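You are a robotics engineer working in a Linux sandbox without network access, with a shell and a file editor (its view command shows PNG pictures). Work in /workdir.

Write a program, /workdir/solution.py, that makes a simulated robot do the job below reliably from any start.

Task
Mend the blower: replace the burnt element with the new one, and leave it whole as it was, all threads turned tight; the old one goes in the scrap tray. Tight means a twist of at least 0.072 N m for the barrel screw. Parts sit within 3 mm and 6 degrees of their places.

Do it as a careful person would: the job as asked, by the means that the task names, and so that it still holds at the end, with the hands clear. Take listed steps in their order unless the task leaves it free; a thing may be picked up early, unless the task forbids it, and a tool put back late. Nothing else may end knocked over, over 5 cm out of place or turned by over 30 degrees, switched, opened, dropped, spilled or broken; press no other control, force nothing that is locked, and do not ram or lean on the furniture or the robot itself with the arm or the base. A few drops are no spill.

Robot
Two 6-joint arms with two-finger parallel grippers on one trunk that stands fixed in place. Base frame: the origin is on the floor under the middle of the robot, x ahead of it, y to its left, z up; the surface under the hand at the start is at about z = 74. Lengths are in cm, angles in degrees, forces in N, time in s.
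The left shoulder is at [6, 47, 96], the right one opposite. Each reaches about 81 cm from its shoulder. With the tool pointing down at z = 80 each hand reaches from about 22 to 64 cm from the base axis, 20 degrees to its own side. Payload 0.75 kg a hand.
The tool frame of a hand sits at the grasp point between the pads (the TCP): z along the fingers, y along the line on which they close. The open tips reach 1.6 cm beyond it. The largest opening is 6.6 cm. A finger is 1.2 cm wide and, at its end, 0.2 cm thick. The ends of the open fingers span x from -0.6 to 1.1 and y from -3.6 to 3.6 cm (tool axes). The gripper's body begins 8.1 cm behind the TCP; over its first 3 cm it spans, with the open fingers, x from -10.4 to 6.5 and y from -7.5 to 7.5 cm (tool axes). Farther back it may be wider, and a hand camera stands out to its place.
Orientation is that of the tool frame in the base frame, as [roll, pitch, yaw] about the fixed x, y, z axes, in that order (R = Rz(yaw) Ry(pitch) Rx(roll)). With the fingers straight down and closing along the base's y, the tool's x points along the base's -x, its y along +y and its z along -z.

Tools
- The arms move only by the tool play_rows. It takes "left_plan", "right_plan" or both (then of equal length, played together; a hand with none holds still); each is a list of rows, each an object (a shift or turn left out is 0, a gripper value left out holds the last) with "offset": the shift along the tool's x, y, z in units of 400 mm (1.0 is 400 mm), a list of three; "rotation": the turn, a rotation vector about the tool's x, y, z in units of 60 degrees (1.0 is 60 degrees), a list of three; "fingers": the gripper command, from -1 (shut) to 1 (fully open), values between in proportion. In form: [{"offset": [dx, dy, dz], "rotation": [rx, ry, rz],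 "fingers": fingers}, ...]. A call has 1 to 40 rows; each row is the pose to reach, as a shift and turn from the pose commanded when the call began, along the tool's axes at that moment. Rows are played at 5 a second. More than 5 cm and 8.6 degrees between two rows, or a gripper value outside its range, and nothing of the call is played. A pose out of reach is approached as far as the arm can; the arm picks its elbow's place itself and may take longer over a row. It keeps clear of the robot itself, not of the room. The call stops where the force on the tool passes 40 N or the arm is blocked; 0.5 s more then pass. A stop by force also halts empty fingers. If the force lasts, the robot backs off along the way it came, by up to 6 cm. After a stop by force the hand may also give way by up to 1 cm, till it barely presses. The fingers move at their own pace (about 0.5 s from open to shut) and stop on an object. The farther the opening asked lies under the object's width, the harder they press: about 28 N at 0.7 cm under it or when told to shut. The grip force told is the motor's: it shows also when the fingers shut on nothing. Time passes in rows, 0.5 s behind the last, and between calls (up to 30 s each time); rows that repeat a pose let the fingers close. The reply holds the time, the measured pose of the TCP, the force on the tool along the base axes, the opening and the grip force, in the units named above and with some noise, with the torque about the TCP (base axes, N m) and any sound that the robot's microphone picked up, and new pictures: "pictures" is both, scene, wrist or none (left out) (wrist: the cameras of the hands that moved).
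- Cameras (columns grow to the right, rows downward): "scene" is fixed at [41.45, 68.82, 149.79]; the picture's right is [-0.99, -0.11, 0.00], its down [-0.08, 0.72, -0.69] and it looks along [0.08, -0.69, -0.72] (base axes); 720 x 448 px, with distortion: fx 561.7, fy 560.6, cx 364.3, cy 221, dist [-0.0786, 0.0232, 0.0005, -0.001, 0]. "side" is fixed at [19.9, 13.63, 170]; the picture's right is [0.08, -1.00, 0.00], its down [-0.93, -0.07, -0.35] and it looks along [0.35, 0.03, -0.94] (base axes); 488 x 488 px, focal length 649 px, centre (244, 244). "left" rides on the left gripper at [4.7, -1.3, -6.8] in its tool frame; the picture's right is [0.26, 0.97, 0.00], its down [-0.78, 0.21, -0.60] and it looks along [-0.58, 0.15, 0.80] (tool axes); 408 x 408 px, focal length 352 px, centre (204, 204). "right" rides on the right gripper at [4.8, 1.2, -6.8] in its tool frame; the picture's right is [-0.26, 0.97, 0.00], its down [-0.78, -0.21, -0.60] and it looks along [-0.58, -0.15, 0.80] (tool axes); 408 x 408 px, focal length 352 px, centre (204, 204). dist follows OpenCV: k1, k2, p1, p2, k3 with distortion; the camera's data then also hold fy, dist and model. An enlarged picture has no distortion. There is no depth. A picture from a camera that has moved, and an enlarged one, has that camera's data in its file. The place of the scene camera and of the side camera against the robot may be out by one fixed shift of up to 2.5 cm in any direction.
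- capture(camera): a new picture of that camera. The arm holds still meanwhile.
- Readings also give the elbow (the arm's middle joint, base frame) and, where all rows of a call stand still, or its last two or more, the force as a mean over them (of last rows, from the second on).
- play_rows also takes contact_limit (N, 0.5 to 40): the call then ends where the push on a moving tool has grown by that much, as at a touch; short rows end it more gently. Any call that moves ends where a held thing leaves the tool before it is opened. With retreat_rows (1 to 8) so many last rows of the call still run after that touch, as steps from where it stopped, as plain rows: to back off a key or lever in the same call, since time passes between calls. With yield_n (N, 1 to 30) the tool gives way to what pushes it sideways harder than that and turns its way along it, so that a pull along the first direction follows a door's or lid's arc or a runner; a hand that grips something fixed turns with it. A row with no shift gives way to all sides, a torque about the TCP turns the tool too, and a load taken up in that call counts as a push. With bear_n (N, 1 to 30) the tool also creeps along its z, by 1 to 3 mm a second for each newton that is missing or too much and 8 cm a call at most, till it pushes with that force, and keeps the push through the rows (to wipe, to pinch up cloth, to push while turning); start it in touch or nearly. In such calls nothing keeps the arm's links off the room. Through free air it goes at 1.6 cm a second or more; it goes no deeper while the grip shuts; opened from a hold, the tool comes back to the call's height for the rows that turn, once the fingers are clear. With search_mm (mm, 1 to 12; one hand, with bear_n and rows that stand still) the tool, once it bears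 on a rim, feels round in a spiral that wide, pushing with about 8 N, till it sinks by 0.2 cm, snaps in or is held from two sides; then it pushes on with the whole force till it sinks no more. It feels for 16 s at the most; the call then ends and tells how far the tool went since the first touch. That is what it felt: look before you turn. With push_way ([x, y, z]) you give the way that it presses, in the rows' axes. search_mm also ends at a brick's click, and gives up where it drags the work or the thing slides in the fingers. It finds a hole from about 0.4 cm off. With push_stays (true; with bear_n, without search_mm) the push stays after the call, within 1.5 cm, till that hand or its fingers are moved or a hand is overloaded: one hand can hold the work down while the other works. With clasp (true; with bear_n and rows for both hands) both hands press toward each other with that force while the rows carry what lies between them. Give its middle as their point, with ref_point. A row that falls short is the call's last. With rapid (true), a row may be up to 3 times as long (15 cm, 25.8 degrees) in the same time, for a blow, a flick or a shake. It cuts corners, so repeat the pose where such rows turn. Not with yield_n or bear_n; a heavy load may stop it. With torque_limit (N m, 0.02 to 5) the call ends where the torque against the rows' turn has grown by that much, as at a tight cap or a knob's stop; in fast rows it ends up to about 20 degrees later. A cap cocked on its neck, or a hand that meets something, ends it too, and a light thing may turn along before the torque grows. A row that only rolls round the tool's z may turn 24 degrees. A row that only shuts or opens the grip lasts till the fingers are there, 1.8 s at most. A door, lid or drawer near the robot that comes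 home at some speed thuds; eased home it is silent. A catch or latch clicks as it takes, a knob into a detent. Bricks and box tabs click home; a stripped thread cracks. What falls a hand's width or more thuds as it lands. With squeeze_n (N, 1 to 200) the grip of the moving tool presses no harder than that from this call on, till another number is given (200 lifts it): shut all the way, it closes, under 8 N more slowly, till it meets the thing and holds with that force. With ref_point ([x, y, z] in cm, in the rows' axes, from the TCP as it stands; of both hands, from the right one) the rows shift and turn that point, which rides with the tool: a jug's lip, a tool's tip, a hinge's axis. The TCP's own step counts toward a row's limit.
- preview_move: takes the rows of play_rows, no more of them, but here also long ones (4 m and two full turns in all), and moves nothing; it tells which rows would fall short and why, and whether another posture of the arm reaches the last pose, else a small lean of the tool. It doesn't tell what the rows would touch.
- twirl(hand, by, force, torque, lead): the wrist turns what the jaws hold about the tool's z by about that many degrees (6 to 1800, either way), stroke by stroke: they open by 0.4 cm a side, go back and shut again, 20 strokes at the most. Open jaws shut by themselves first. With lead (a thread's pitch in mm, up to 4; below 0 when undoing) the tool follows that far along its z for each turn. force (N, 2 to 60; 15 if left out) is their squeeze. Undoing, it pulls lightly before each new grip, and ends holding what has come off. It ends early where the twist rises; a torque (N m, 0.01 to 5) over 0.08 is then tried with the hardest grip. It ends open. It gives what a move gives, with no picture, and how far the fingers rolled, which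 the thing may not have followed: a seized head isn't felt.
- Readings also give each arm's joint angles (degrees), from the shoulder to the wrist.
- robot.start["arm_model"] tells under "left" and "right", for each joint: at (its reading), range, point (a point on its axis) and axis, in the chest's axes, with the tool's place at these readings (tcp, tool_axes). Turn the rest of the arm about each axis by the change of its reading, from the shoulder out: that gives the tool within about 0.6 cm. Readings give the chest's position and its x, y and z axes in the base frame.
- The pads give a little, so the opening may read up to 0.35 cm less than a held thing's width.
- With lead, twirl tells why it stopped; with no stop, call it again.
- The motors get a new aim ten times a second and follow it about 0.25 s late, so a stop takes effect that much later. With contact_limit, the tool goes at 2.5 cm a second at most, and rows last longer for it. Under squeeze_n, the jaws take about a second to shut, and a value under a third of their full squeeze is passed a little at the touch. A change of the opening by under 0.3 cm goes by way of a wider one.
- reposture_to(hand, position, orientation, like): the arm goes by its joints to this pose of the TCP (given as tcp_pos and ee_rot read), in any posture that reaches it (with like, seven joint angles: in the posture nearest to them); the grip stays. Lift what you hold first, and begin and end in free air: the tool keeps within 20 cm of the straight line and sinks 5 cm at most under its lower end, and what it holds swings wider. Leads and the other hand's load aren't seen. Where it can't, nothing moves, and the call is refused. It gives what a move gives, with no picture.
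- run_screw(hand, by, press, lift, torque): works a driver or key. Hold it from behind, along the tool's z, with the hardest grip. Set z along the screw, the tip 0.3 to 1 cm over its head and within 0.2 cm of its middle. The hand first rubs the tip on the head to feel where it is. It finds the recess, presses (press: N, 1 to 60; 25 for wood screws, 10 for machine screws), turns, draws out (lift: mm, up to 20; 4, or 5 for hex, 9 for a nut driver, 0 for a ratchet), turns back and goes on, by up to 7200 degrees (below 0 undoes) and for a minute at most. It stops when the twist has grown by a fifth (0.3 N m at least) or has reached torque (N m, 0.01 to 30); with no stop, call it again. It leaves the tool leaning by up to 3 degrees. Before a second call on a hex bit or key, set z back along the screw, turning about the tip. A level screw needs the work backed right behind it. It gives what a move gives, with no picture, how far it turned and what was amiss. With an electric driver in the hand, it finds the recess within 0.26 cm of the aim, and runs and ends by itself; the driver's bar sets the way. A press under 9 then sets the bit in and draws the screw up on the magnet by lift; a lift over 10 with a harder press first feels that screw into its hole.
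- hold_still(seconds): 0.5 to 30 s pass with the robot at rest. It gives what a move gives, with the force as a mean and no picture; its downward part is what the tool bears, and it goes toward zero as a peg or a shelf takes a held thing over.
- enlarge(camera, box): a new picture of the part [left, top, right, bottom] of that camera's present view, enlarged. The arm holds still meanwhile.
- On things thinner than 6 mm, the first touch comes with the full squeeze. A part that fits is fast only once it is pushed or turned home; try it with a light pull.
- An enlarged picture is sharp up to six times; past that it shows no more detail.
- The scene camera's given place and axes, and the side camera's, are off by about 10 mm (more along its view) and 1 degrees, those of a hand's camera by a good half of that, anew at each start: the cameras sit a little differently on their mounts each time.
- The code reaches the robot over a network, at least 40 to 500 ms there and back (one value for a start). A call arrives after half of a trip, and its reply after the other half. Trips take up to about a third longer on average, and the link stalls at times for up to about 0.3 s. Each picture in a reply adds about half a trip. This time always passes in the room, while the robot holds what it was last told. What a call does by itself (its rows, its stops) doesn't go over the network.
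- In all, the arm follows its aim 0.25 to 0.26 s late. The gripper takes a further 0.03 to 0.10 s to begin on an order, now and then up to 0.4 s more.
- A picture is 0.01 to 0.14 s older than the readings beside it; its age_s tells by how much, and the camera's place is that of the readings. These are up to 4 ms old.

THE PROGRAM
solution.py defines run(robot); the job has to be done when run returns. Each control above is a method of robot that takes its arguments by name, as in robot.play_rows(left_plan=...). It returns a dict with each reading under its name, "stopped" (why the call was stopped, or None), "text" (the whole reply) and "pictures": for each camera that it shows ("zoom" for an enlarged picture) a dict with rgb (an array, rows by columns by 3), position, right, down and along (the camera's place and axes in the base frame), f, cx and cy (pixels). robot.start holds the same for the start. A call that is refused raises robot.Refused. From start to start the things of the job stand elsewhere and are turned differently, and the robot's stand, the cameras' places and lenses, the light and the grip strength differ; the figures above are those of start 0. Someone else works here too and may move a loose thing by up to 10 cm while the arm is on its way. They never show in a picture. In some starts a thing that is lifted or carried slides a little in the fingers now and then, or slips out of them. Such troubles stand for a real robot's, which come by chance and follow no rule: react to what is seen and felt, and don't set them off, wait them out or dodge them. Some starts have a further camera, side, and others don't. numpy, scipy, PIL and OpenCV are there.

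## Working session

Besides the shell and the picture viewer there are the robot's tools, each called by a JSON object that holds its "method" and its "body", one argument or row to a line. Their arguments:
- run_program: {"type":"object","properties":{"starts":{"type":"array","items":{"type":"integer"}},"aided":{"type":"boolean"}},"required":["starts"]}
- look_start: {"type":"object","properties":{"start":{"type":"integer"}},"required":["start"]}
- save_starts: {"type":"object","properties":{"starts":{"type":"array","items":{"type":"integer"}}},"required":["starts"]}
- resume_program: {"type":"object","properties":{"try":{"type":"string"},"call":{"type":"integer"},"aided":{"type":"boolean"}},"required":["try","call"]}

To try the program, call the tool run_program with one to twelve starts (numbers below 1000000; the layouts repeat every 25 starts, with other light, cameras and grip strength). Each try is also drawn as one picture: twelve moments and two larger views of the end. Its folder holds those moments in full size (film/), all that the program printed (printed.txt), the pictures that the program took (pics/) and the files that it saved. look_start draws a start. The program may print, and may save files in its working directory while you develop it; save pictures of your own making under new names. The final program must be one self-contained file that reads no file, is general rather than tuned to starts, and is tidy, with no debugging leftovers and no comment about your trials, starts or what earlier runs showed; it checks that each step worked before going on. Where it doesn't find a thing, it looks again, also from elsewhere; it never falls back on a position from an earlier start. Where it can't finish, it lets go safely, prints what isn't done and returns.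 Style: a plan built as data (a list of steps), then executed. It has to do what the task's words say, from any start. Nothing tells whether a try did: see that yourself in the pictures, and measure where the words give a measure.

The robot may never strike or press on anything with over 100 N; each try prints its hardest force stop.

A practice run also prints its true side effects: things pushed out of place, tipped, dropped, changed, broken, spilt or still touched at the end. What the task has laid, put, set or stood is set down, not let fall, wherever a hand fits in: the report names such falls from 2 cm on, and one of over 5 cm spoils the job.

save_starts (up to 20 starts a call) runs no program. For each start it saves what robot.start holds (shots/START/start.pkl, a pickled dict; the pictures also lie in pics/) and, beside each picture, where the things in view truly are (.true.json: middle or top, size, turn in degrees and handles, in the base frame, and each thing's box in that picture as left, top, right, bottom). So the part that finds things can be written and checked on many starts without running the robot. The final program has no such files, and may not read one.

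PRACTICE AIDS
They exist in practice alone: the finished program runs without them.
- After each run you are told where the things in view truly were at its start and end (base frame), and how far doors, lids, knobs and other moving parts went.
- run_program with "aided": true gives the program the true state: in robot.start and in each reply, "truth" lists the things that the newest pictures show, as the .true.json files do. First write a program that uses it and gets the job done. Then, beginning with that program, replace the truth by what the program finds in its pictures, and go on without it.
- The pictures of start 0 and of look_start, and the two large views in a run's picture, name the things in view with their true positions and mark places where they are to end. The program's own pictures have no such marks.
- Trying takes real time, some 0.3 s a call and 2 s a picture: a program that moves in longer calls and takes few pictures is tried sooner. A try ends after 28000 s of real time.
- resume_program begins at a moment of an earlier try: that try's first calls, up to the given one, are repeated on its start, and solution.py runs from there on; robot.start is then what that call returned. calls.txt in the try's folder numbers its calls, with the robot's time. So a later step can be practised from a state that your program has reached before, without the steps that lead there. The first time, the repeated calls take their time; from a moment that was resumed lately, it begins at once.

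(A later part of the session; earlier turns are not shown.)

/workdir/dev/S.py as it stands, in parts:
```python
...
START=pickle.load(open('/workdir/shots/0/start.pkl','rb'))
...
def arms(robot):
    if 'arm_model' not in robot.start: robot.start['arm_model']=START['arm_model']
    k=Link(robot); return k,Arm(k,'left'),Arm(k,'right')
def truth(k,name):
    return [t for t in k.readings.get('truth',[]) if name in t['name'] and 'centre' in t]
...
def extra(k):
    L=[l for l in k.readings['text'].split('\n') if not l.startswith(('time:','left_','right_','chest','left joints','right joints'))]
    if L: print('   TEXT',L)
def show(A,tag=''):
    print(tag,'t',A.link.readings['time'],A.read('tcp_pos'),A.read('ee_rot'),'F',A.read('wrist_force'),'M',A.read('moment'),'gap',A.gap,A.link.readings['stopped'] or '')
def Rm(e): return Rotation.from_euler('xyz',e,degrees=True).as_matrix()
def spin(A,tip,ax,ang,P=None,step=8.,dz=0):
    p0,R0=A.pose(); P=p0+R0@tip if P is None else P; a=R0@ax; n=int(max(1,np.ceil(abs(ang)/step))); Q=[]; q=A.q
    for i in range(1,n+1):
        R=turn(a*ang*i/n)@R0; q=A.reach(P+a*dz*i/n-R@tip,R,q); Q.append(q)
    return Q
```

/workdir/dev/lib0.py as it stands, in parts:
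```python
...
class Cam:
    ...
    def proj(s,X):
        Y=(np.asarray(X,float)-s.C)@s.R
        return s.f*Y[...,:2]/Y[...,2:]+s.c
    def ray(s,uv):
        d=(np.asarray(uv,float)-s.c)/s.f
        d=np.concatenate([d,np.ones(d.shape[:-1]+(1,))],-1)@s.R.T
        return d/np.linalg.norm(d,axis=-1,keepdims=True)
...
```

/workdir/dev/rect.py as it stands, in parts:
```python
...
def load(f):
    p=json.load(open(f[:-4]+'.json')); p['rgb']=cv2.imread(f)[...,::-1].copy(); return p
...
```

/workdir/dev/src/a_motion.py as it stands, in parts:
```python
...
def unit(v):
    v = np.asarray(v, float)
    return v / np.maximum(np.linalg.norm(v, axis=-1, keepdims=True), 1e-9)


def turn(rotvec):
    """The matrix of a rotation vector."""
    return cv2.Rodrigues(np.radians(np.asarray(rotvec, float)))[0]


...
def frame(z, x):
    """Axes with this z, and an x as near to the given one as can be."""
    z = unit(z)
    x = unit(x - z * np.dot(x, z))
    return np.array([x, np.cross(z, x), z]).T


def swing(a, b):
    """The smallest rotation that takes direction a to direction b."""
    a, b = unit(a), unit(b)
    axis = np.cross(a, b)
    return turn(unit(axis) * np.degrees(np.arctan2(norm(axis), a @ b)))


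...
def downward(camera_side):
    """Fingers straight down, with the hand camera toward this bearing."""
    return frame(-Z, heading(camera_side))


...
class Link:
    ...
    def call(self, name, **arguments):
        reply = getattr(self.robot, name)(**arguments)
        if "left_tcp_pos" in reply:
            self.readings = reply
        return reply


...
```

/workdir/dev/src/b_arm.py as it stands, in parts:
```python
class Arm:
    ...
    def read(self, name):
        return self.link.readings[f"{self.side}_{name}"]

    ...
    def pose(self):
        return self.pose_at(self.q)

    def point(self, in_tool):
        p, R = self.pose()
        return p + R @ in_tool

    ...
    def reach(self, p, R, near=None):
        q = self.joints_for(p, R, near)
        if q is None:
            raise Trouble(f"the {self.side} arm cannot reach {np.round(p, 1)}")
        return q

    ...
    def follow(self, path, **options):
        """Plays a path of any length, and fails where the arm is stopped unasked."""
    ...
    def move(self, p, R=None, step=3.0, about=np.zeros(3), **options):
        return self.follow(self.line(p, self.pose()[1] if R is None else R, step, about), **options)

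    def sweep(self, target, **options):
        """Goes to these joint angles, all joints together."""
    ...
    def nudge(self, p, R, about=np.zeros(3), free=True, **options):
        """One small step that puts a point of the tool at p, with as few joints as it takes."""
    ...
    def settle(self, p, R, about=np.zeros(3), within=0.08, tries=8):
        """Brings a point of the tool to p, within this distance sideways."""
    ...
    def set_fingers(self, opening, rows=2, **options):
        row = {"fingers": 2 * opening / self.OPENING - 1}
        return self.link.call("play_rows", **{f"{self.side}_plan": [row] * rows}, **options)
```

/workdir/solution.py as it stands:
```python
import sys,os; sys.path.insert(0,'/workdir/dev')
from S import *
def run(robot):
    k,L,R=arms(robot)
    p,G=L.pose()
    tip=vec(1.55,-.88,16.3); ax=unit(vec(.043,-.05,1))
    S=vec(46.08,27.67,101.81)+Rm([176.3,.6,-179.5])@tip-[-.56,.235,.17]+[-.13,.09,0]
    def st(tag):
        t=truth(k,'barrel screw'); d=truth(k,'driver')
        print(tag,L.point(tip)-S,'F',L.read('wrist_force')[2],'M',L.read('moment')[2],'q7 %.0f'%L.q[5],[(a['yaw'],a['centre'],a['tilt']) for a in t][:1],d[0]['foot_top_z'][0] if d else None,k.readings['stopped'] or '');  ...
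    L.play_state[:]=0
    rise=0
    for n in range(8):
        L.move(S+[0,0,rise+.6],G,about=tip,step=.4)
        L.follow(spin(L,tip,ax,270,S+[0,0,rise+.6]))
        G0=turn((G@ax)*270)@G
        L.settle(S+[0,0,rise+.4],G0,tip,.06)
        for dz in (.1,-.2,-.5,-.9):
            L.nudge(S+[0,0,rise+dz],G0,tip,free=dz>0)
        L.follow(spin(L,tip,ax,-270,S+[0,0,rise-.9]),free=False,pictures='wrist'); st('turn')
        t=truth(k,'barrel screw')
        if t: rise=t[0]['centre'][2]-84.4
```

{"method": "resume_program", "body": {
  "try": "runs/031_start0",
  "call": 124,
  "aided": true
}}

```text
start 0: the program ran to its end; ended at 339 s after 94 calls; force stops 0; side effects: bl driver is still touched; picture: runs/034_start0/film.png
truly, at the start (base frame, cm): steel barrel middle [45.5, 24.0, 88.1], turned -90.0 degrees; heat guard middle [45.5, 24.0, 87.3], turned -90.0 degrees; new element middle [54.9, 2.4, 76.1], turned -71.0 degrees; nozzle middle [45.5, 24.0, 93.5], turned -90.0 degrees; scrap tray top [51.0, -6.0, 75.3], turned -90.0 degrees; cross screwdriver middle [34.0, 0.0, 76.4], turned 90.0 degrees; hand blower middle [49.2, 24.0, 79.8], turned -90.0 degrees; blower kit board middle [44.0, 24.0, 74.9], turned -90.0 degrees; scrap tray middle [51.0, -6.0, 76.3], turned -90.0 degrees
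truly, at the end (base frame, cm): ceramic diffuser middle [45.5, 24.0, 90.4], turned -90.0 degrees; steel barrel middle [45.5, 24.0, 88.1], turned -90.0 degrees; heat guard middle [44.3, 56.2, 77.8], turned -91.0 degrees; new element middle [54.9, 2.4, 76.1], turned -71.0 degrees; barrel screw middle [45.5, 27.1, 84.4], turned 48.0 degrees; barrel screw middle [45.5, 20.9, 84.4], turned -90.0 degrees; nozzle middle [52.9, 45.4, 77.1], turned -90.0 degrees; scrap tray top [51.0, -6.0, 75.3], turned -90.0 degrees; cross screwdriver middle [44.5, 28.2, 94.8], turned 77.0 degrees; hand blower middle [49.2, 24.0, 79.8], turned -90.0 degrees; blower kit board middle [44.0, 24.0, 74.9], turned -90.0 degrees; scrap tray middle [51.0, -6.0, 76.3], turned -90.0 degrees; blower leaflet middle [80.6, 15.7, 87.3], turned -108.0 degrees
turn [ 0.12  0.21 -0.96] F 1.9 M -0.03 q7 148 [(48.0, [45.5, 27.1, 84.4], 0)] 84.3 
turn [ 0.02  0.   -0.86] F 2.1 M -0.03 q7 148 [(48.0, [45.5, 27.1, 84.4], 0)] 84.4 
turn [ 0.04  0.3  -0.97] F 1.3 M -0.01 q7 148 [(48.0, [45.5, 27.1, 84.4], 0)] 84.2 
turn [ 0.15 -0.18 -0.85] F -1.9 M 0.0 q7 148 [(48.0, [45.5, 27.1, 84.4], 0)] 84.4 
turn [ 0.04 -0.16 -0.93] F 0.4 M -0.06 q7 148 [(48.0, [45.5, 27.1, 84.4], 0)] 84.3 
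turn [ 0.06 -0.01 -0.87] F 1.5 M -0.04 q7 148 [(48.0, [45.5, 27.1, 84.4], 0)] 84.4 
turn [ 0.04  0.03 -0.78] F 1.4 M -0.02 q7 149 [(48.0, [45.5, 27.1, 84.4], 0)] 84.5 
turn [-0.02  0.04 -0.86] F 0.6 M 0.01 q7 148 [(48.0, [45.5, 27.1, 84.4], 0)] 84.4
```

```bash
cd /workdir; ls runs/034_start0/pics | head -20; cat dev/mont.py; python3 - <<'EOF'
import cv2,glob,numpy as np
fs=sorted(glob.glob('/workdir/runs/034_start0/pics/*left.png'))
ims=[cv2.resize(cv2.imread(f)[0:100,150:250],None,fx=4,fy=4,interpolation=cv2.INTER_CUBIC) for f in fs[-4:]]
fs=sorted(glob.glob('/workdir/runs/031_start0/pics/*left.png'))
ims2=[cv2.resize(cv2.imread(f)[0:100,150:250],None,fx=4,fy=4,interpolation=cv2.INTER_CUBIC) for f in fs[-4:]]
cv2.imwrite('/workdir/pics/a.png',np.vstack([np.hstack(ims2),np.hstack(ims)]))
EOF
```

```text
158_left.json
158_left.png
169_left.json
169_left.png
171_left.json
171_left.png
182_left.json
182_left.png
184_left.json
184_left.png
193_left.json
193_left.png
194_left.json
194_left.png
206_left.json
206_left.png
207_left.json
207_left.png
225_left.json
225_left.png
import sys,glob,numpy as np,cv2
def mont(ims,out,cols=4,size=None,labels=None,gamma=1):
    ims=[cv2.imread(i)[...,::-1] if isinstance(i,str) else i for i in ims]
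    size=size or max(max(i.shape[:2]) for i in ims)
    rows=(len(ims)+cols-1)//cols
    W=np.zeros((rows*size,cols*size,3),np.uint8)
    for k,i in enumerate(ims):
        s=size/max(i.shape[:2]); i=cv2.resize(np.ascontiguousarray(i),(int(i.shape[1]*s+1e-6),int(i.shape[0]*s+1e-6)),interpolation=cv2.INTER_AREA if s<1 else cv2.INTER_CUBIC)
        if gamma!=1: i=(255*(i/255.)**gamma).astype(np.uint8)
        if i.ndim==2: i=np.dstack([i]*3)
        i=i.copy(); cv2.putText(i,str(labels[k] if labels else k),(3,14),0,.45,(255,255,0),1)
        W[k//cols*size:k//cols*size+i.shape[0],k%cols*size:k%cols*size+i.shape[1]]=i
    cv2.imwrite(out,W[...,::-1])
if __name__=='__main__':
    import os
    fs=sys.argv[3:]
    mont(fs,'/workdir/pics/a.png',int(sys.argv[1]),int(sys.argv[2]),[os.path.basename(f)[:-4] for f in fs],float(os.environ.get('G',1)))
```

View /workdir/pics/a.png

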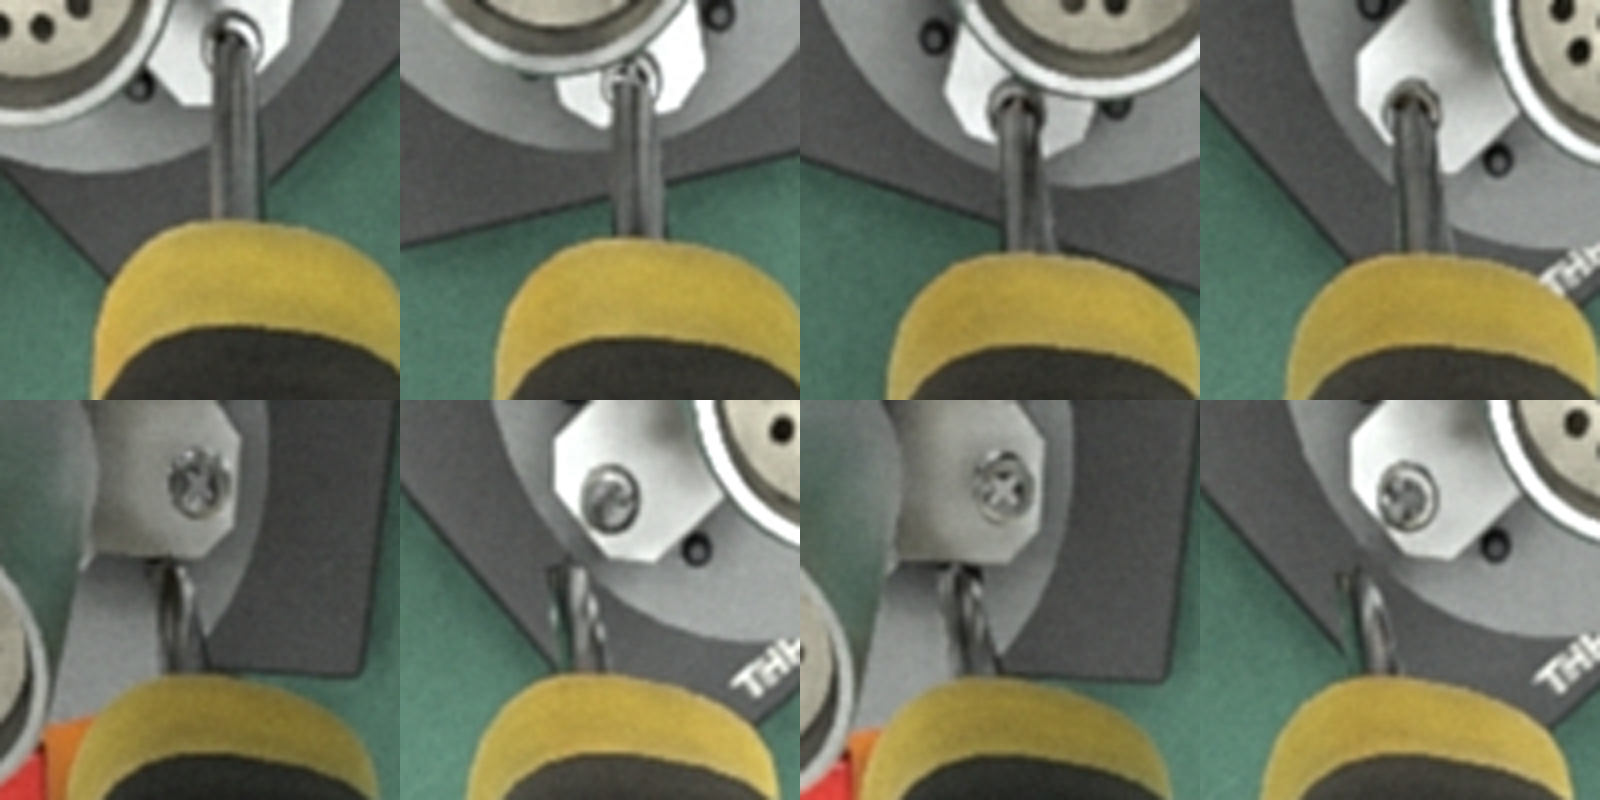

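```bash
cd /workdir; ls runs/015_start0 runs/019_start0; sed -n 38,70p runs/015_start0/calls.txt | tr '\n' ';'; cat runs/015_start0/printed.txt | tail -20; ls runs/015_start0/pics | grep png | tr '\n' ' '; ls runs/017_start0/pics | grep png | tr '\n' ' '
```

```text
runs/015_start0:
calls.txt
film
film.png
pics
printed.txt
solution.py

runs/019_start0:
calls.txt
film
film.png
pics
printed.txt
solution.py
38 55.6 s play_rows;39 57.8 s play_rows;40 60.6 s play_rows;41 62.5 s play_rows;42 66.5 s play_rows;43 66.5 s capture;44 68.0 s play_rows;45 68.8 s play_rows;46 69.7 s play_rows;47 70.5 s play_rows;48 71.3 s play_rows;49 71.4 s capture;50 72.8 s play_rows;51 74.8 s play_rows;52 76.9 s play_rows;53 81.5 s play_rows;54 84.5 s play_rows;55 85.3 s play_rows;56 86.1 s play_rows;57 86.9 s play_rows;58 87.7 s play_rows;59 88.5 s play_rows;60 93.2 s play_rows;61 94.4 s play_rows;62 95.3 s play_rows;63 96.1 s play_rows;64 96.9 s play_rows;65 97.7 s play_rows;66 98.5 s play_rows;10  t 72.8 right [33.93, -2.59, 76.67] [179.8, 0.0, 90.0] F [0.7, 0.0, 3.6] M [-0.18, 0.22, -0.03] gap 6.6 0.1 stop None real 1.2
11  t 74.8 right [33.92, -2.57, 76.66] [179.8, 0.0, 89.9] F [0.1, -0.9, 4.3] M [-0.08, 0.1, -0.02] gap 2.68 27.5 stop None real 4.8
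      cross screwdriver [34.0, 0.0, 76.4] [20.4, 3.4, 3.1] 90.0 0 [74.9, 78.0]
   settle 0 [-0.12 -0.06 -0.26] [-0.07 -0.07  0.03]
   settle 1 [-0.01 -0.04 -0.45] [-0.74  0.29  0.03]
   settle 2 [ 0.18 -0.05 -0.06] [-0.1   0.03 -0.07]
   settle 3 [-0.14  0.12  0.19] [ 0.6  -0.07  0.13]
[63.5, 34.0, 0.0, 104.8, 0.3, -49.2, -0.2]
{'name': 'cross screwdriver', 'centre': [33.6, 8.5, 91.8], 'size': [20.4, 3.4, 3.1], 'yaw': -121.0, 'tilt': 88, 'foot_top_z': [81.5, 102.1], 'handles': [[33.8, 8.8, 97.4]]}
053_left.png 053_scene.png 057_right.png 063_right.png 066_right.png 076_right.png 076_scene.png 084_left.png 084_scene.png 116_zoom.png 130_right.png 137_right.png 142_right.png 149_right.png 
```

```bash
cd /workdir; cat runs/015_start0/solution.py; echo ------; cat runs/016_start0/solution.py; echo -----; cat runs/017_start0/solution.py; echo ----; cat runs/019_start0/solution.py; cat dev/lib0.py | head -60
```

```text
import sys,os; sys.path.insert(0,'/workdir/dev')
from m1 import *
def run(robot):
    b,L,R=setup(robot)
    L.move([36,30,110],down(0))
    G=axes([0,0,-1],[0,1,0])
    R.jmove([34,-3,92],G,seed=[60,20,90,0,90,140]); b.call('capture',camera='right')
    R.goto([34,-2.6,80],G); b.call('capture',camera='right')
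    R.move([34,-2.6,76.7],G,step=1); b.show('right')
    R.fingers(-1,5,squeeze_n=200,pictures='wrist'); b.show('right'); brief(b,['driver'])
    R.move([34,-2.6,97],G)
    H=np.array([33.5,8,95.]); az=np.array([27.5,55,0]); az=az/np.linalg.norm(az)
    G=axes(az,[0,0,-1])
    R.jmove(H,G,seed=[63,34,104,0,-48,0]); R.settle(H,G,log=True); print(b.last['right_joint angles'])
    R.fingers(-1,1,pictures='both'); print(thing(b,'cross screwdriver'))
    Q=axes([0,0,-1],az)
    L.move([33.5,14,108],Q); L.goto(H+[0,0,11],Q); L.fingers(1,1,pictures='both')
------
import sys,os; sys.path.insert(0,'/workdir/dev')
from m1 import *
def drv(b):
    t=thing(b,'cross screwdriver'); c=np.array(t['centre']); h=np.array(t['handles'][0]); d=(c-h)/np.linalg.norm(c-h)
    print('   drv',c,h,t['yaw'],t['tilt'],t['foot_top_z'],'tip',c+10.2*d)
    return c,d
def run(robot):
    b,L,R=setup(robot)
    H=np.array([33.5,8,95.]); az=np.array([27.5,55,0]); az=az/np.linalg.norm(az)
    Q=axes([0,0,-1],az)
    L.goto([33.9,8.9,103],Q); b.call('capture',camera='left')
    L.move([33.8,8.8,97.9],Q,step=1.5,pictures='both'); b.show('left'); drv(b)
    L.fingers(-1,5,squeeze_n=200,pictures='both'); b.show('left'); drv(b)
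    R.fingers(1,3,pictures='both'); b.show('left'); drv(b); extra(b)
    R.move(H-9*az,pictures='both'); drv(b); b.call('capture',camera='left')
    R.jmove([30,-25,105],down(0),seed=[40,0,90,0,90,40])
    L.move([35,27.1,110],down(0)); L.goto([45.5,27.3,106],down(0)); L.fingers(-1,1,pictures='both'); b.show('left'); drv(b)
    L.goto([45.5,27.3,102.5],down(0)); L.fingers(-1,1,pictures='both'); b.show('left'); drv(b)
    b.call('enlarge',camera='left',box=[150,0,280,130])
-----
import sys,os; sys.path.insert(0,'/workdir/dev')
from m1 import *
def run(robot):
    b,L,R=setup(robot)
    L.move([45.5,27.3,110],down(0)); L.move([33,27.3,110],down(0)); L.goto([33,8,106],down(0))
    p,G=campose('right',np.array([24,-12,98.]),[33,8,98],(0,0,-1)); print(p,R.K.ik(p,G,[60,0,90,0,30,0]))
    R.jmove(p,G,seed=[60,0,90,0,30,0]); D=[]
    for a in (90,0,-90,-180):
        L.goto([33,8,106],down(a)); r=R.fingers(1,1,pictures='wrist'); drv(b); D.append((slim(r),r['pictures']['right']))
    pickle.dump(D,open('drv.pkl','wb'))
----
import sys,os; sys.path.insert(0,'/workdir/dev')
from m1 import *
def run(robot):
    b,L,R=setup(robot)
    G=Rv([3,-1,0])@down(0)
    L.goto([46.25,27.69,102.1],G); b.show('left')
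    b.call('enlarge',camera='left',box=[160,0,240,80])
    for i in range(3):
        r=b.call('run_screw',hand='left',by=-720,press=10,lift=4); b.show('left'); extra(b); print({k:v for k,v in r.items() if not k.startswith(('left','right','text','chest','truth'))})
        L.fingers(-1,1,pictures='both'); brief(b,['screw'])
        b.call('enlarge',camera='left',box=[160,0,240,80])
import numpy as np, cv2, time, pickle
from scipy.spatial.transform import Rotation as Rot
np.set_printoptions(precision=2,suppress=True,linewidth=200)
def Rm(e): return Rot.from_euler('xyz',e,degrees=True).as_matrix()
def rv(R): return Rot.from_matrix(R).as_rotvec(degrees=True)
def Rv(v): return Rot.from_rotvec(v,degrees=True).as_matrix()
def down(yaw=0): return Rv([0,0,yaw])@np.diag([-1.,1,-1])
class Bot:
    def __init__(s,robot):
        s.r=robot; s.last=robot.start; s.log=[]; s.n=0
        s.cmd={h:s.pose(h) for h in ('left','right')}
    def pose(s,h): return np.array(s.last[h+'_tcp_pos'],float),Rm(s.last[h+'_ee_rot'])
    def call(s,name,**kw):
        t=time.time()
        r=getattr(s.r,name)(**kw); s.n+=1
        if 'left_tcp_pos' in r: s.last=r
        s.dt=time.time()-t
        return r
    def show(s,h,tag=''):
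        r=s.last
        print(s.n,tag,'t',r['time'],h,r[h+'_tcp_pos'],r[h+'_ee_rot'],'F',r[h+'_wrist_force'],'M',r[h+'_moment'],'gap',r[h+'_finger_gap'],r[h+'_grasp_force'],'stop',r['stopped'],'real %.1f'%s.dt)
    def move(s,h,p=None,R=None,step=3.,astep=7.,hold=0,fingers=None,**kw):
        p0,R0=s.cmd[h]
        p=p0 if p is None else np.array(p,float); R=R0 if R is None else R
        d=R0.T@(p-p0); w=rv(R0.T@R)
        n=int(max(1,np.ceil(np.linalg.norm(d)/step),np.ceil(np.linalg.norm(w)/astep)))
        if n+hold>40:
            s.move(h,(p+p0)/2,R0@Rv(w/2),step,astep,0,fingers); return s.move(h,p,R,step,astep,hold,fingers,**kw)
        rows=[dict(offset=list(map(float,d*min(1,i/n)/40)),rotation=list(map(float,w*min(1,i/n)/60))) for i in range(1,n+1+hold)]
        if fingers is not None:
            for r in rows: r['fingers']=fingers
        r=s.call('play_rows',**{h+'_plan':rows},**kw)
        s.cmd[h]=(p,R)
        return r
    def goto(s,h,p,R,it=3,**kw):
        p=np.array(p,float)
        s.move(h,p,R,**kw)
        for i in range(it):
            q,Q=s.pose(h); c,C=s.cmd[h]
            s.move(h,c+p-q,R@Q.T@C)
    def truth(s,r=None):
        r=r or s.last
        for t in r.get('truth',[]): print('   ',t)
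class Cam:
    def __init__(s,p):
        s.C=np.array(p['position'],float); R=np.array([p['right'],p['down'],p['along']],float).T
        U,_,V=np.linalg.svd(R); s.R=U@V; s.f=p['f']; s.c=np.array([p['cx'],p['cy']],float); s.rgb=p.get('rgb')
    def proj(s,X):
        Y=(np.asarray(X,float)-s.C)@s.R
        return s.f*Y[...,:2]/Y[...,2:]+s.c
    def ray(s,uv):
        d=(np.asarray(uv,float)-s.c)/s.f
        d=np.concatenate([d,np.ones(d.shape[:-1]+(1,))],-1)@s.R.T
        return d/np.linalg.norm(d,axis=-1,keepdims=True)
    def onz(s,uv,z):
        d=s.ray(uv); return s.C+d*((z-s.C[2])/d[...,2:])
def slim(r): return {k:v for k,v in r.items() if k not in('pictures','text')}
def zoom_at(b,cam,full,X,size):
    u=Cam(full).proj(X); h=size/2
    box=[float(u[0]-h),float(u[1]-h),float(u[0]+h),float(u[1]+h)]
```

```bash
cd /workdir; cat > solution.py <<'EOF'
import sys,os; sys.path.insert(0,'/workdir/dev')
from S import *
def drv(k):
    t=truth(k,'driver')
    if t: print('   drv',t[0]['centre'],t[0]['handles'],t[0]['tilt'],t[0]['foot_top_z'])
def run(robot):
    k,L,R=arms(robot)
    L.move(vec(36,30,110),downward(180))
    G=downward(90)
    R.sweep(R.reach(vec(34,.6,92),G))
    R.go(vec(34,.6,80),G); R.move(vec(34,.6,76.7),G,step=1)
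    R.set_fingers(0,5,squeeze_n=200,pictures='wrist'); show(R); drv(k)
    R.move(vec(34,.6,97),G)
    H=vec(33.5,8,92.); az=unit(vec(27.5,55,0))
    G=frame(az,-Z)
    R.sweep(R.reach(H,G,vec(63,34,104,0,-48,0))); R.settle(H,G)
    R.set_fingers(0,1,pictures='both'); drv(k)
    Q=frame(-Z,az)@swing(Z,vec(.043,-.05,1))
    L.move(vec(33.5,14,108),Q); L.go(vec(34.2,9.55,106),Q); L.go(vec(34.2,9.55,98),Q); L.set_fingers(6.6,1,pictures='both'); drv(k)
    L.move(vec(34.2,9.55,94.7),Q,step=.5,contact_limit=12,pictures='both'); show(L); drv(k)
EOF
```

```text
(no output)
```

{"method": "resume_program", "body": {
  "try": "runs/008_start0",
  "call": 40,
  "aided": true
}}

```text
start 0: the program ran to its end; ended at 92 s after 16 calls; force stops 0; side effects: bl driver is still touched; picture: runs/035_start0/film.png
truly, at the start (base frame, cm): steel barrel middle [45.5, 24.0, 88.1], turned -90.0 degrees; heat guard middle [45.5, 24.0, 87.3], turned -90.0 degrees; new element middle [54.9, 2.4, 76.1], turned -71.0 degrees; nozzle middle [45.5, 24.0, 93.5], turned -90.0 degrees; scrap tray top [51.0, -6.0, 75.3], turned -90.0 degrees; cross screwdriver middle [34.0, 0.0, 76.4], turned 90.0 degrees; hand blower middle [49.2, 24.0, 79.8], turned -90.0 degrees; blower kit board middle [44.0, 24.0, 74.9], turned -90.0 degrees; scrap tray middle [51.0, -6.0, 76.3], turned -90.0 degrees
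truly, at the end (base frame, cm): ceramic diffuser middle [45.5, 24.0, 90.4], turned -90.0 degrees; steel barrel middle [45.5, 24.0, 88.1], turned -90.0 degrees; heat guard middle [44.3, 56.2, 77.8], turned -91.0 degrees; new element middle [54.9, 2.4, 76.1], turned -71.0 degrees; barrel screw middle [45.5, 27.1, 84.4], turned -90.0 degrees; nozzle middle [52.9, 45.4, 77.1], turned -90.0 degrees; scrap tray top [51.0, -6.0, 75.3], turned -90.0 degrees; cross screwdriver middle [33.5, 8.4, 91.8], turned -148.0 degrees; hand blower middle [49.2, 24.0, 79.8], turned -90.0 degrees; blower kit board middle [44.0, 24.0, 74.9], turned -90.0 degrees; scrap tray middle [51.0, -6.0, 76.3], turned -90.0 degrees
 t 70.8 [33.94, 0.44, 76.48] [-179.9, 0.3, 90.1] F [-6.1, -11.1, 3.7] M [0.26, -0.04, -0.03] gap 2.24 
   drv [34.1, 0.0, 76.4] [[34.1, -5.6, 76.4]] 4 [74.7, 78.2]
   drv [33.5, 8.4, 91.6] [[33.7, 8.7, 97.3]] 87 [81.3, 101.9]
   drv [33.5, 8.4, 91.8] [[33.7, 8.6, 97.5]] 88 [81.5, 102.1]
 t 92.2 [34.18, 9.52, 94.59] [-177.0, -2.1, 63.2] F [2.0, -4.1, 6.6] M [0.19, 0.1, 0.0] gap 6.55 
   drv [33.5, 8.4, 91.8] [[33.7, 8.6, 97.4]] 88 [81.5, 102.1]
```

```bash
cd /workdir; ls runs/035_start0/pics/*.png; python3 dev/mont.py 3 500 $(ls runs/035_start0/pics/*.png | tail -6)
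```

```text
runs/035_start0/pics/050_left.png
runs/035_start0/pics/050_scene.png
runs/035_start0/pics/056_right.png
runs/035_start0/pics/062_right.png
runs/035_start0/pics/062_scene.png
runs/035_start0/pics/069_left.png
runs/035_start0/pics/069_scene.png
runs/035_start0/pics/070_left.png
runs/035_start0/pics/070_scene.png
```

View /workdir/pics/a.png

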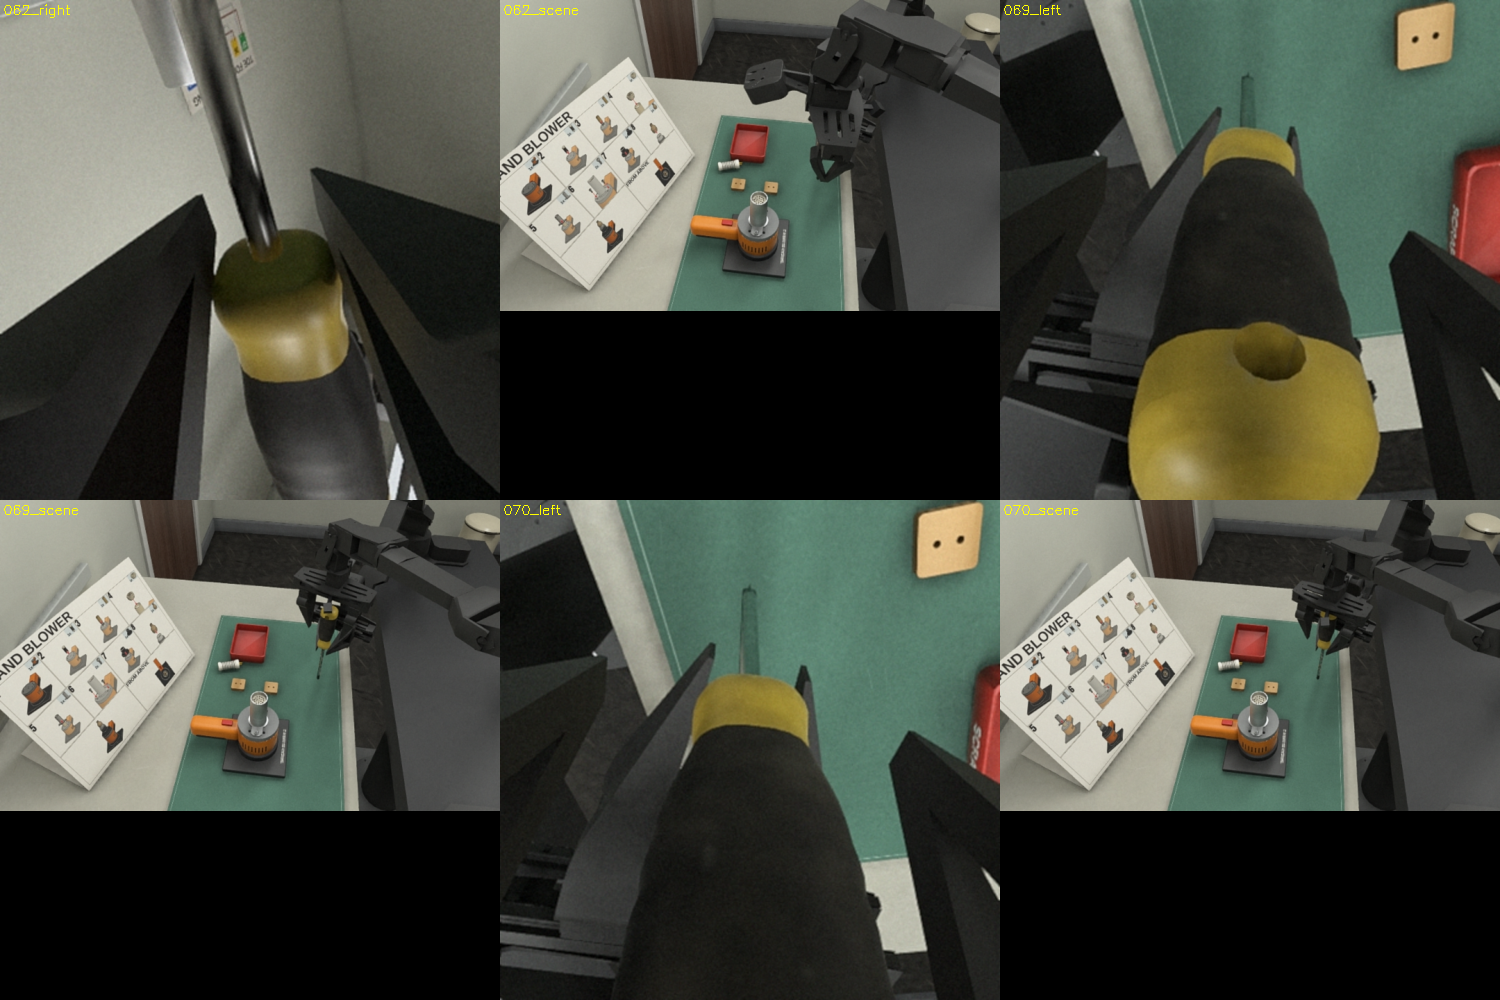

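```bash
cd /workdir; tail -1 runs/035_start0/calls.txt; cat > solution.py <<'EOF'
import sys,os; sys.path.insert(0,'/workdir/dev')
from S import *
def drv(k):
    t=truth(k,'driver')
    if t: print('   drv',t[0]['centre'],t[0]['handles'],t[0]['tilt'],t[0]['foot_top_z'])
def run(robot):
    k,L,R=arms(robot)
    H=vec(33.5,8,92.); az=unit(vec(27.5,55,0))
    L.set_fingers(0,5,squeeze_n=200,pictures='both'); show(L); drv(k)
    R.set_fingers(6.6,3,pictures='both'); drv(k); extra(k)
    R.move(H-9*az); k.call('capture',camera='right')
    R.sweep(R.reach(vec(30,-25,105),downward(180)))
    L.move(vec(33.5,8,108),downward(180)); L.move(vec(35,27.1,108),downward(180)); L.go(vec(45.5,27.3,108),downward(180))
    L.go(vec(45.5,27.3,100),downward(180)); L.set_fingers(0,1,pictures='both'); show(L); drv(k)
    k.call('enlarge',camera='left',box=[140,0,260,120])
    for a in (90,0,-90):
        L.go(vec(45.5,27.3,100),downward(180+a)); L.set_fingers(0,1,pictures='wrist'); drv(k); k.call('enlarge',camera='left',box=[140,0,260,120])
EOF
```

```text
56 92.2 s play_rows
```

{"method": "resume_program", "body": {
  "try": "runs/035_start0",
  "call": 56,
  "aided": true
}}

```text
start 0: the program ran to its end; ended at 127 s after 24 calls; force stops 0; side effects: bl driver is still touched; picture: runs/036_start0/film.png
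truly, at the start (base frame, cm): steel barrel middle [45.5, 24.0, 88.1], turned -90.0 degrees; heat guard middle [45.5, 24.0, 87.3], turned -90.0 degrees; new element middle [54.9, 2.4, 76.1], turned -71.0 degrees; nozzle middle [45.5, 24.0, 93.5], turned -90.0 degrees; scrap tray top [51.0, -6.0, 75.3], turned -90.0 degrees; cross screwdriver middle [34.0, 0.0, 76.4], turned 90.0 degrees; hand blower middle [49.2, 24.0, 79.8], turned -90.0 degrees; blower kit board middle [44.0, 24.0, 74.9], turned -90.0 degrees; scrap tray middle [51.0, -6.0, 76.3], turned -90.0 degrees
truly, at the end (base frame, cm): ceramic diffuser middle [45.5, 24.0, 90.4], turned -90.0 degrees; steel barrel middle [45.5, 24.0, 88.1], turned -90.0 degrees; new element middle [54.9, 2.4, 76.1], turned -71.0 degrees; barrel screw middle [45.5, 27.1, 84.4], turned -90.0 degrees; barrel screw middle [45.5, 20.9, 84.4], turned -90.0 degrees; nozzle middle [52.9, 45.4, 77.1], turned -90.0 degrees; scrap tray top [51.0, -6.0, 75.3], turned -90.0 degrees; cross screwdriver middle [45.5, 26.2, 97.2], turned -61.0 degrees; hand blower middle [49.2, 24.0, 79.8], turned -90.0 degrees; blower kit board middle [44.0, 24.0, 74.9], turned -90.0 degrees; blower leaflet middle [80.6, 15.7, 87.3], turned -108.0 degrees; scrap tray middle [51.0, -6.0, 76.3], turned -90.0 degrees
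 t 94.2 [34.17, 9.48, 94.44] [-177.0, -2.0, 63.1] F [3.1, -5.6, 7.3] M [0.21, 0.24, 0.02] gap 2.47 
   drv [33.5, 8.3, 91.6] [[33.7, 8.5, 97.3]] 88 [81.4, 101.9]
   drv [33.5, 8.5, 91.5] [[33.7, 8.6, 97.1]] 88 [81.2, 101.8]
 t 111.7 [45.39, 27.24, 99.77] [179.7, -0.1, 179.9] F [3.6, -2.1, 3.1] M [0.11, 0.25, -0.02] gap 2.47 
   drv [46.0, 26.9, 97.0] [[45.5, 26.9, 102.7]] 85 [86.7, 107.3]
   drv [45.6, 27.5, 97.4] [[45.4, 27.3, 103.0]] 88 [87.1, 107.7]
   drv [46.2, 26.9, 97.2] [[45.6, 27.0, 102.8]] 85 [86.9, 107.5]
   drv [45.5, 26.2, 97.2] [[45.3, 26.7, 102.8]] 86 [86.9, 107.6]
```

```bash
cd /workdir; ls runs/036_start0/pics/*.png | tr '\n' ' '; python3 dev/mont.py 4 400 $(ls runs/036_start0/pics/*.png | tail -16 | grep -v scene)
```

```text
runs/036_start0/pics/072_left.png runs/036_start0/pics/072_scene.png runs/036_start0/pics/073_left.png runs/036_start0/pics/073_scene.png runs/036_start0/pics/074_right.png runs/036_start0/pics/074_scene.png runs/036_start0/pics/076_right.png runs/036_start0/pics/085_left.png runs/036_start0/pics/085_scene.png runs/036_start0/pics/086_zoom.png runs/036_start0/pics/089_left.png runs/036_start0/pics/090_zoom.png runs/036_start0/pics/094_left.png runs/036_start0/pics/095_zoom.png runs/036_start0/pics/098_left.png runs/036_start0/pics/100_zoom.png 
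```

View /workdir/pics/a.png

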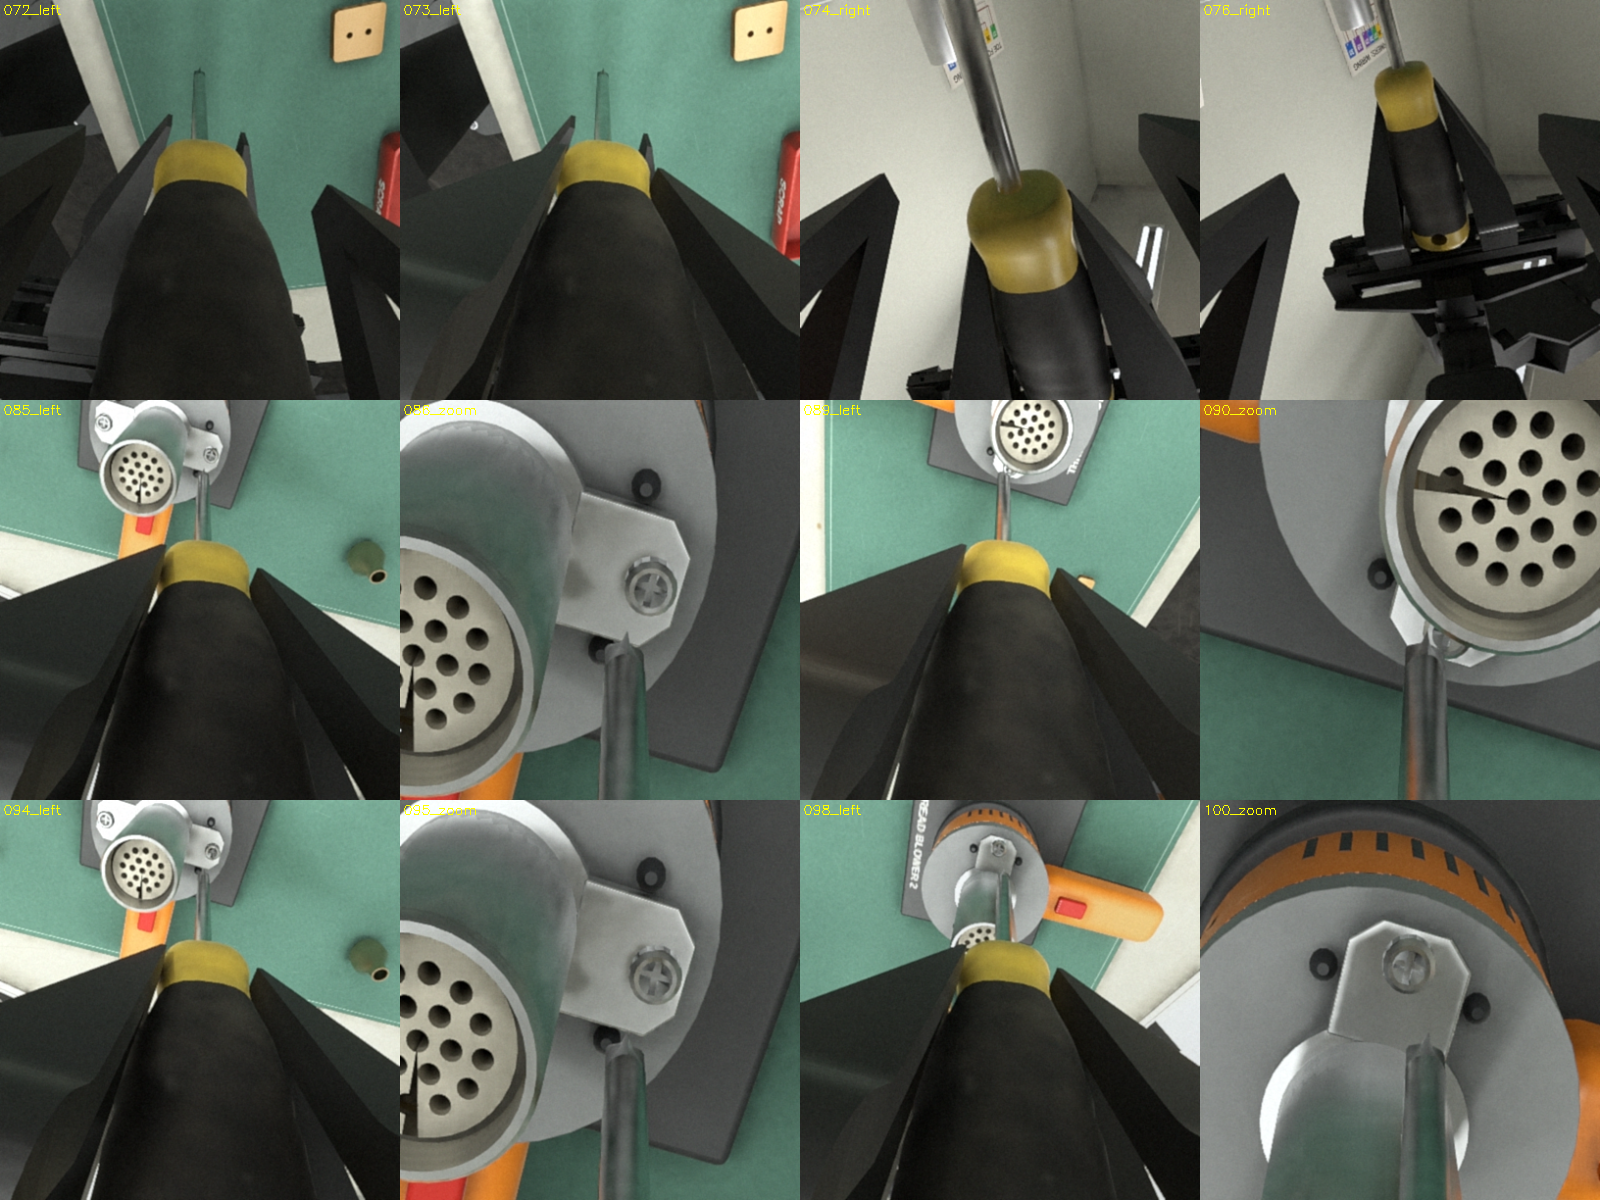

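```bash
cd /workdir; cat > /tmp/t.py <<'EOF'
import sys,json; sys.path.insert(0,'/workdir/dev')
from S import *
from lib0 import Cam
tip=vec(1.55,-.88,16.3)
S=vec(46.08,27.67,101.81)+Rm([176.3,.6,-179.5])@tip-[-.56,.235,.17]+[-.13,.09,0]
print(S)
for n,scr,tp in (('086',(651-400,589-400),(227,233)),('095',(655-400,976-800),(229,229)),('100',(1409-1200,963-800),(229,233))):
    j=json.load(open(f'runs/036_start0/pics/{n}_zoom.json')); im=cv2.imread(f'runs/036_start0/pics/{n}_zoom.png'); 
    if n=='086': print(j,im.shape)
    c=Cam(j); s=im.shape[0]/400
    r=np.array(scr)*s-c.proj(S)
    d=c.ray(np.array(tp)*s-r)
    # tool frame from camera
    Rc=np.array([[.26,.97,0],[-.78,.21,-.6],[-.58,.15,.8]]).T
    st=START; pj=st['pictures']['left']; G=Rm(st['left_ee_rot']); c0=Cam(pj); Rc=G.T@c0.R; tc=G.T@(c0.C-st['left_tcp_pos'])
    dt=Rc@c.R.T@d
    print(n,r/s*.3,tc+dt*(12.85-tc[2])/dt[2])
EOF
python3 /tmp/t.py; grep -n . runs/036_start0/calls.txt | tail -26 | tr '\n' ';'
```

```text
[45.13 27.69 85.3 ]
{'position': [40.63, 26.0, 106.42], 'right': [-0.2523, 0.9677, 0.0047], 'down': [0.7768, 0.1996, 0.5973], 'along': [0.577, 0.1544, -0.802], 'f': 1197.4, 'cx': 217.6, 'cy': 693.6, 'age_s': 0.016} (408, 408, 3)
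086 [4.24 8.95] [-0.15  0.03 12.85]
095 [3.85 7.82] [-0.13  0.08 12.85]
100 [1.83 6.87] [-0.21  0.22 12.85]
55:55 89.5 s play_rows;56:56 92.2 s play_rows;57:57 94.2 s play_rows;58:58 95.9 s play_rows;59:59 97.1 s play_rows;60:60 97.2 s capture;61:61 101.4 s play_rows;62:62 105.6 s play_rows;63:63 107.6 s play_rows;64:64 109.0 s play_rows;65:65 109.8 s play_rows;66:66 110.9 s play_rows;67:67 111.7 s play_rows;68:68 111.8 s enlarge;69:69 115.3 s play_rows;70:70 116.0 s play_rows;71:71 116.8 s play_rows;72:72 116.9 s enlarge;73:73 120.3 s play_rows;74:74 121.1 s play_rows;75:75 121.9 s play_rows;76:76 122.0 s enlarge;77:77 125.4 s play_rows;78:78 126.2 s play_rows;79:79 126.9 s play_rows;80:80 127.0 s enlarge;
```

```bash
cd /workdir; cat > solution.py <<'EOF'
import sys,os; sys.path.insert(0,'/workdir/dev')
from S import *
def run(robot):
    k,L,R=arms(robot)
    tip=vec(-.16,.1,12.85); S=vec(45.13,27.69,85.3)
    zoom=lambda:k.call('enlarge',camera='left',box=[160,20,250,110])
    def st(tag):
        t=truth(k,'barrel screw'); d=truth(k,'driver')
        print(tag,k.readings['time'],L.point(tip)-S,L.read('ee_rot'),'F',L.read('wrist_force')[2],'M',L.read('moment')[2],'q7 %.0f'%L.q[5],[(a['yaw'],a['centre'],a['tilt']) for a in t][:1],(d[0]['foot_top_z'][0],d[0]['tilt']) if d else None,k.readings['stopped'] or ''); extra(k)
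    G=turn([1.5,1.5,0])@downward(180)
    L.move(S+[0,0,1.5],G,about=tip); L.go(S+[0,0,.5],G,tip,.06); L.set_fingers(0,1,pictures='wrist'); st('above'); zoom()
    for i in range(3):
        r=k.call('run_screw',hand='left',by=-720,press=10,lift=4); extra(k)
        L.set_fingers(0,1,pictures='wrist'); st('screw'); zoom()
EOF
```

```text
(no output)
```

{"method": "resume_program", "body": {
  "try": "runs/036_start0",
  "call": 68,
  "aided": true
}}

```text
start 0: the program ran to its end; ended at 278 s after 18 calls; force stops 0; side effects: bl driver is still touched; picture: runs/037_start0/film.png
truly, at the start (base frame, cm): steel barrel middle [45.5, 24.0, 88.1], turned -90.0 degrees; heat guard middle [45.5, 24.0, 87.3], turned -90.0 degrees; new element middle [54.9, 2.4, 76.1], turned -71.0 degrees; nozzle middle [45.5, 24.0, 93.5], turned -90.0 degrees; scrap tray top [51.0, -6.0, 75.3], turned -90.0 degrees; cross screwdriver middle [34.0, 0.0, 76.4], turned 90.0 degrees; hand blower middle [49.2, 24.0, 79.8], turned -90.0 degrees; blower kit board middle [44.0, 24.0, 74.9], turned -90.0 degrees; scrap tray middle [51.0, -6.0, 76.3], turned -90.0 degrees
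truly, at the end (base frame, cm): ceramic diffuser middle [45.6, 24.1, 90.4], turned -91.0 degrees; steel barrel middle [45.6, 24.1, 88.1], turned -91.0 degrees; new element middle [54.9, 2.4, 76.1], turned -71.0 degrees; barrel screw middle [45.6, 27.2, 84.4], turned 177.0 degrees; barrel screw middle [45.6, 21.0, 84.4], turned -90.0 degrees; nozzle middle [53.0, 45.4, 77.1], turned -90.0 degrees; scrap tray top [51.0, -6.0, 75.3], turned -90.0 degrees; cross screwdriver middle [47.3, 25.8, 94.6], turned -32.0 degrees; hand blower middle [49.3, 24.0, 79.8], turned -91.0 degrees; blower kit board middle [44.0, 24.0, 74.9], turned -90.0 degrees; blower leaflet middle [80.6, 15.7, 87.3], turned -108.0 degrees; scrap tray middle [51.0, -6.0, 76.3], turned -90.0 degrees
above 118.0 [ 0.01 -0.03  0.56] [178.5, -1.4, 179.7] F -3.5 M -0.03 q7 27 [(-90.0, [45.5, 27.1, 84.4], 0)] (85.6, 86) 
   TEXT ['turned: -202.0', 'stopped: the bit has left its recess']
screw 195.5 [ 0.15  0.43 -1.  ] [-179.8, -2.7, 150.7] F -0.5 M 0.03 q7 -4 [(177.0, [45.6, 27.2, 84.4], 0)] (84.0, 77) 
   TEXT ['turned: -47.0', 'stopped: the bit has left its recess']
screw 214.0 [ 1.41 -2.24 -0.91] [-177.3, -4.7, -105.9] F -2.8 M 0.02 q7 98 [(177.0, [45.6, 27.2, 84.4], 0)] (84.1, 84) 
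   TEXT ['turned: 0.0', 'stopped: the bit has found no recess']
screw 277.8 [ 1.79 -0.4  -0.71] [179.3, -4.6, 106.3] F 1.3 M 0.02 q7 -45 [(177.0, [45.6, 27.2, 84.4], 0)] (84.3, 83)
```

```bash
cd /workdir; cat > solution.py <<'EOF'
import sys,os; sys.path.insert(0,'/workdir/dev')
from S import *
def roll(A,to,free=True,**o):
    q=A.q; n=int(np.ceil(abs(to-q[5])/22)); rows=[dict(rotation=[0,0,float(-(to-q[5])*i/n/60*SG)]) for i in range(1,n+1)]
def run(robot):
    k,L,R=arms(robot)
    tip=vec(-.16,.1,12.85); S=vec(45.13,27.69,85.3)
    zoom=lambda:k.call('enlarge',camera='left',box=[160,20,250,110])
    def st(tag):
        t=truth(k,'barrel screw'); d=truth(k,'driver')
        print(tag,k.readings['time'],L.point(tip)-S,'F',L.read('wrist_force')[2],'M',L.read('moment')[2],'q7 %.0f'%L.q[5],[(a['yaw'],a['centre'],a['tilt']) for a in t][:1],(d[0]['foot_top_z'][0],d[0]['tilt']) if d else None,k.readings['stopped'] or ''); extra(k)
    G=turn([1.5,1.5,0])@downward(180)
    L.move(S+[0,0,1.5],G,about=tip)
    rise=0; ax=Z
    for n in range(5):
        L.move(S+[0,0,rise+.6],about=tip,step=.4)
        a=L.q[5]+165
        L.follow(spin(L,tip,ax,a,S+[0,0,rise+.6]))
        G0=frame(G[:,2],L.pose()[1][:,0])
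        L.settle(S+[0,0,rise+.4],G0,tip,.06)
        for dz in (.1,-.2,-.5,-.9):
            L.nudge(S+[0,0,rise+dz],G0,tip,free=dz>0)
        st('set '); zoom()
        L.follow(spin(L,tip,ax,-330,S+[0,0,rise-.9]),free=False); L.set_fingers(0,1,pictures='wrist'); st('turn'); zoom()
        t=truth(k,'barrel screw')
        if t: rise=t[0]['centre'][2]-84.4
EOF
```

```text
(no output)
```

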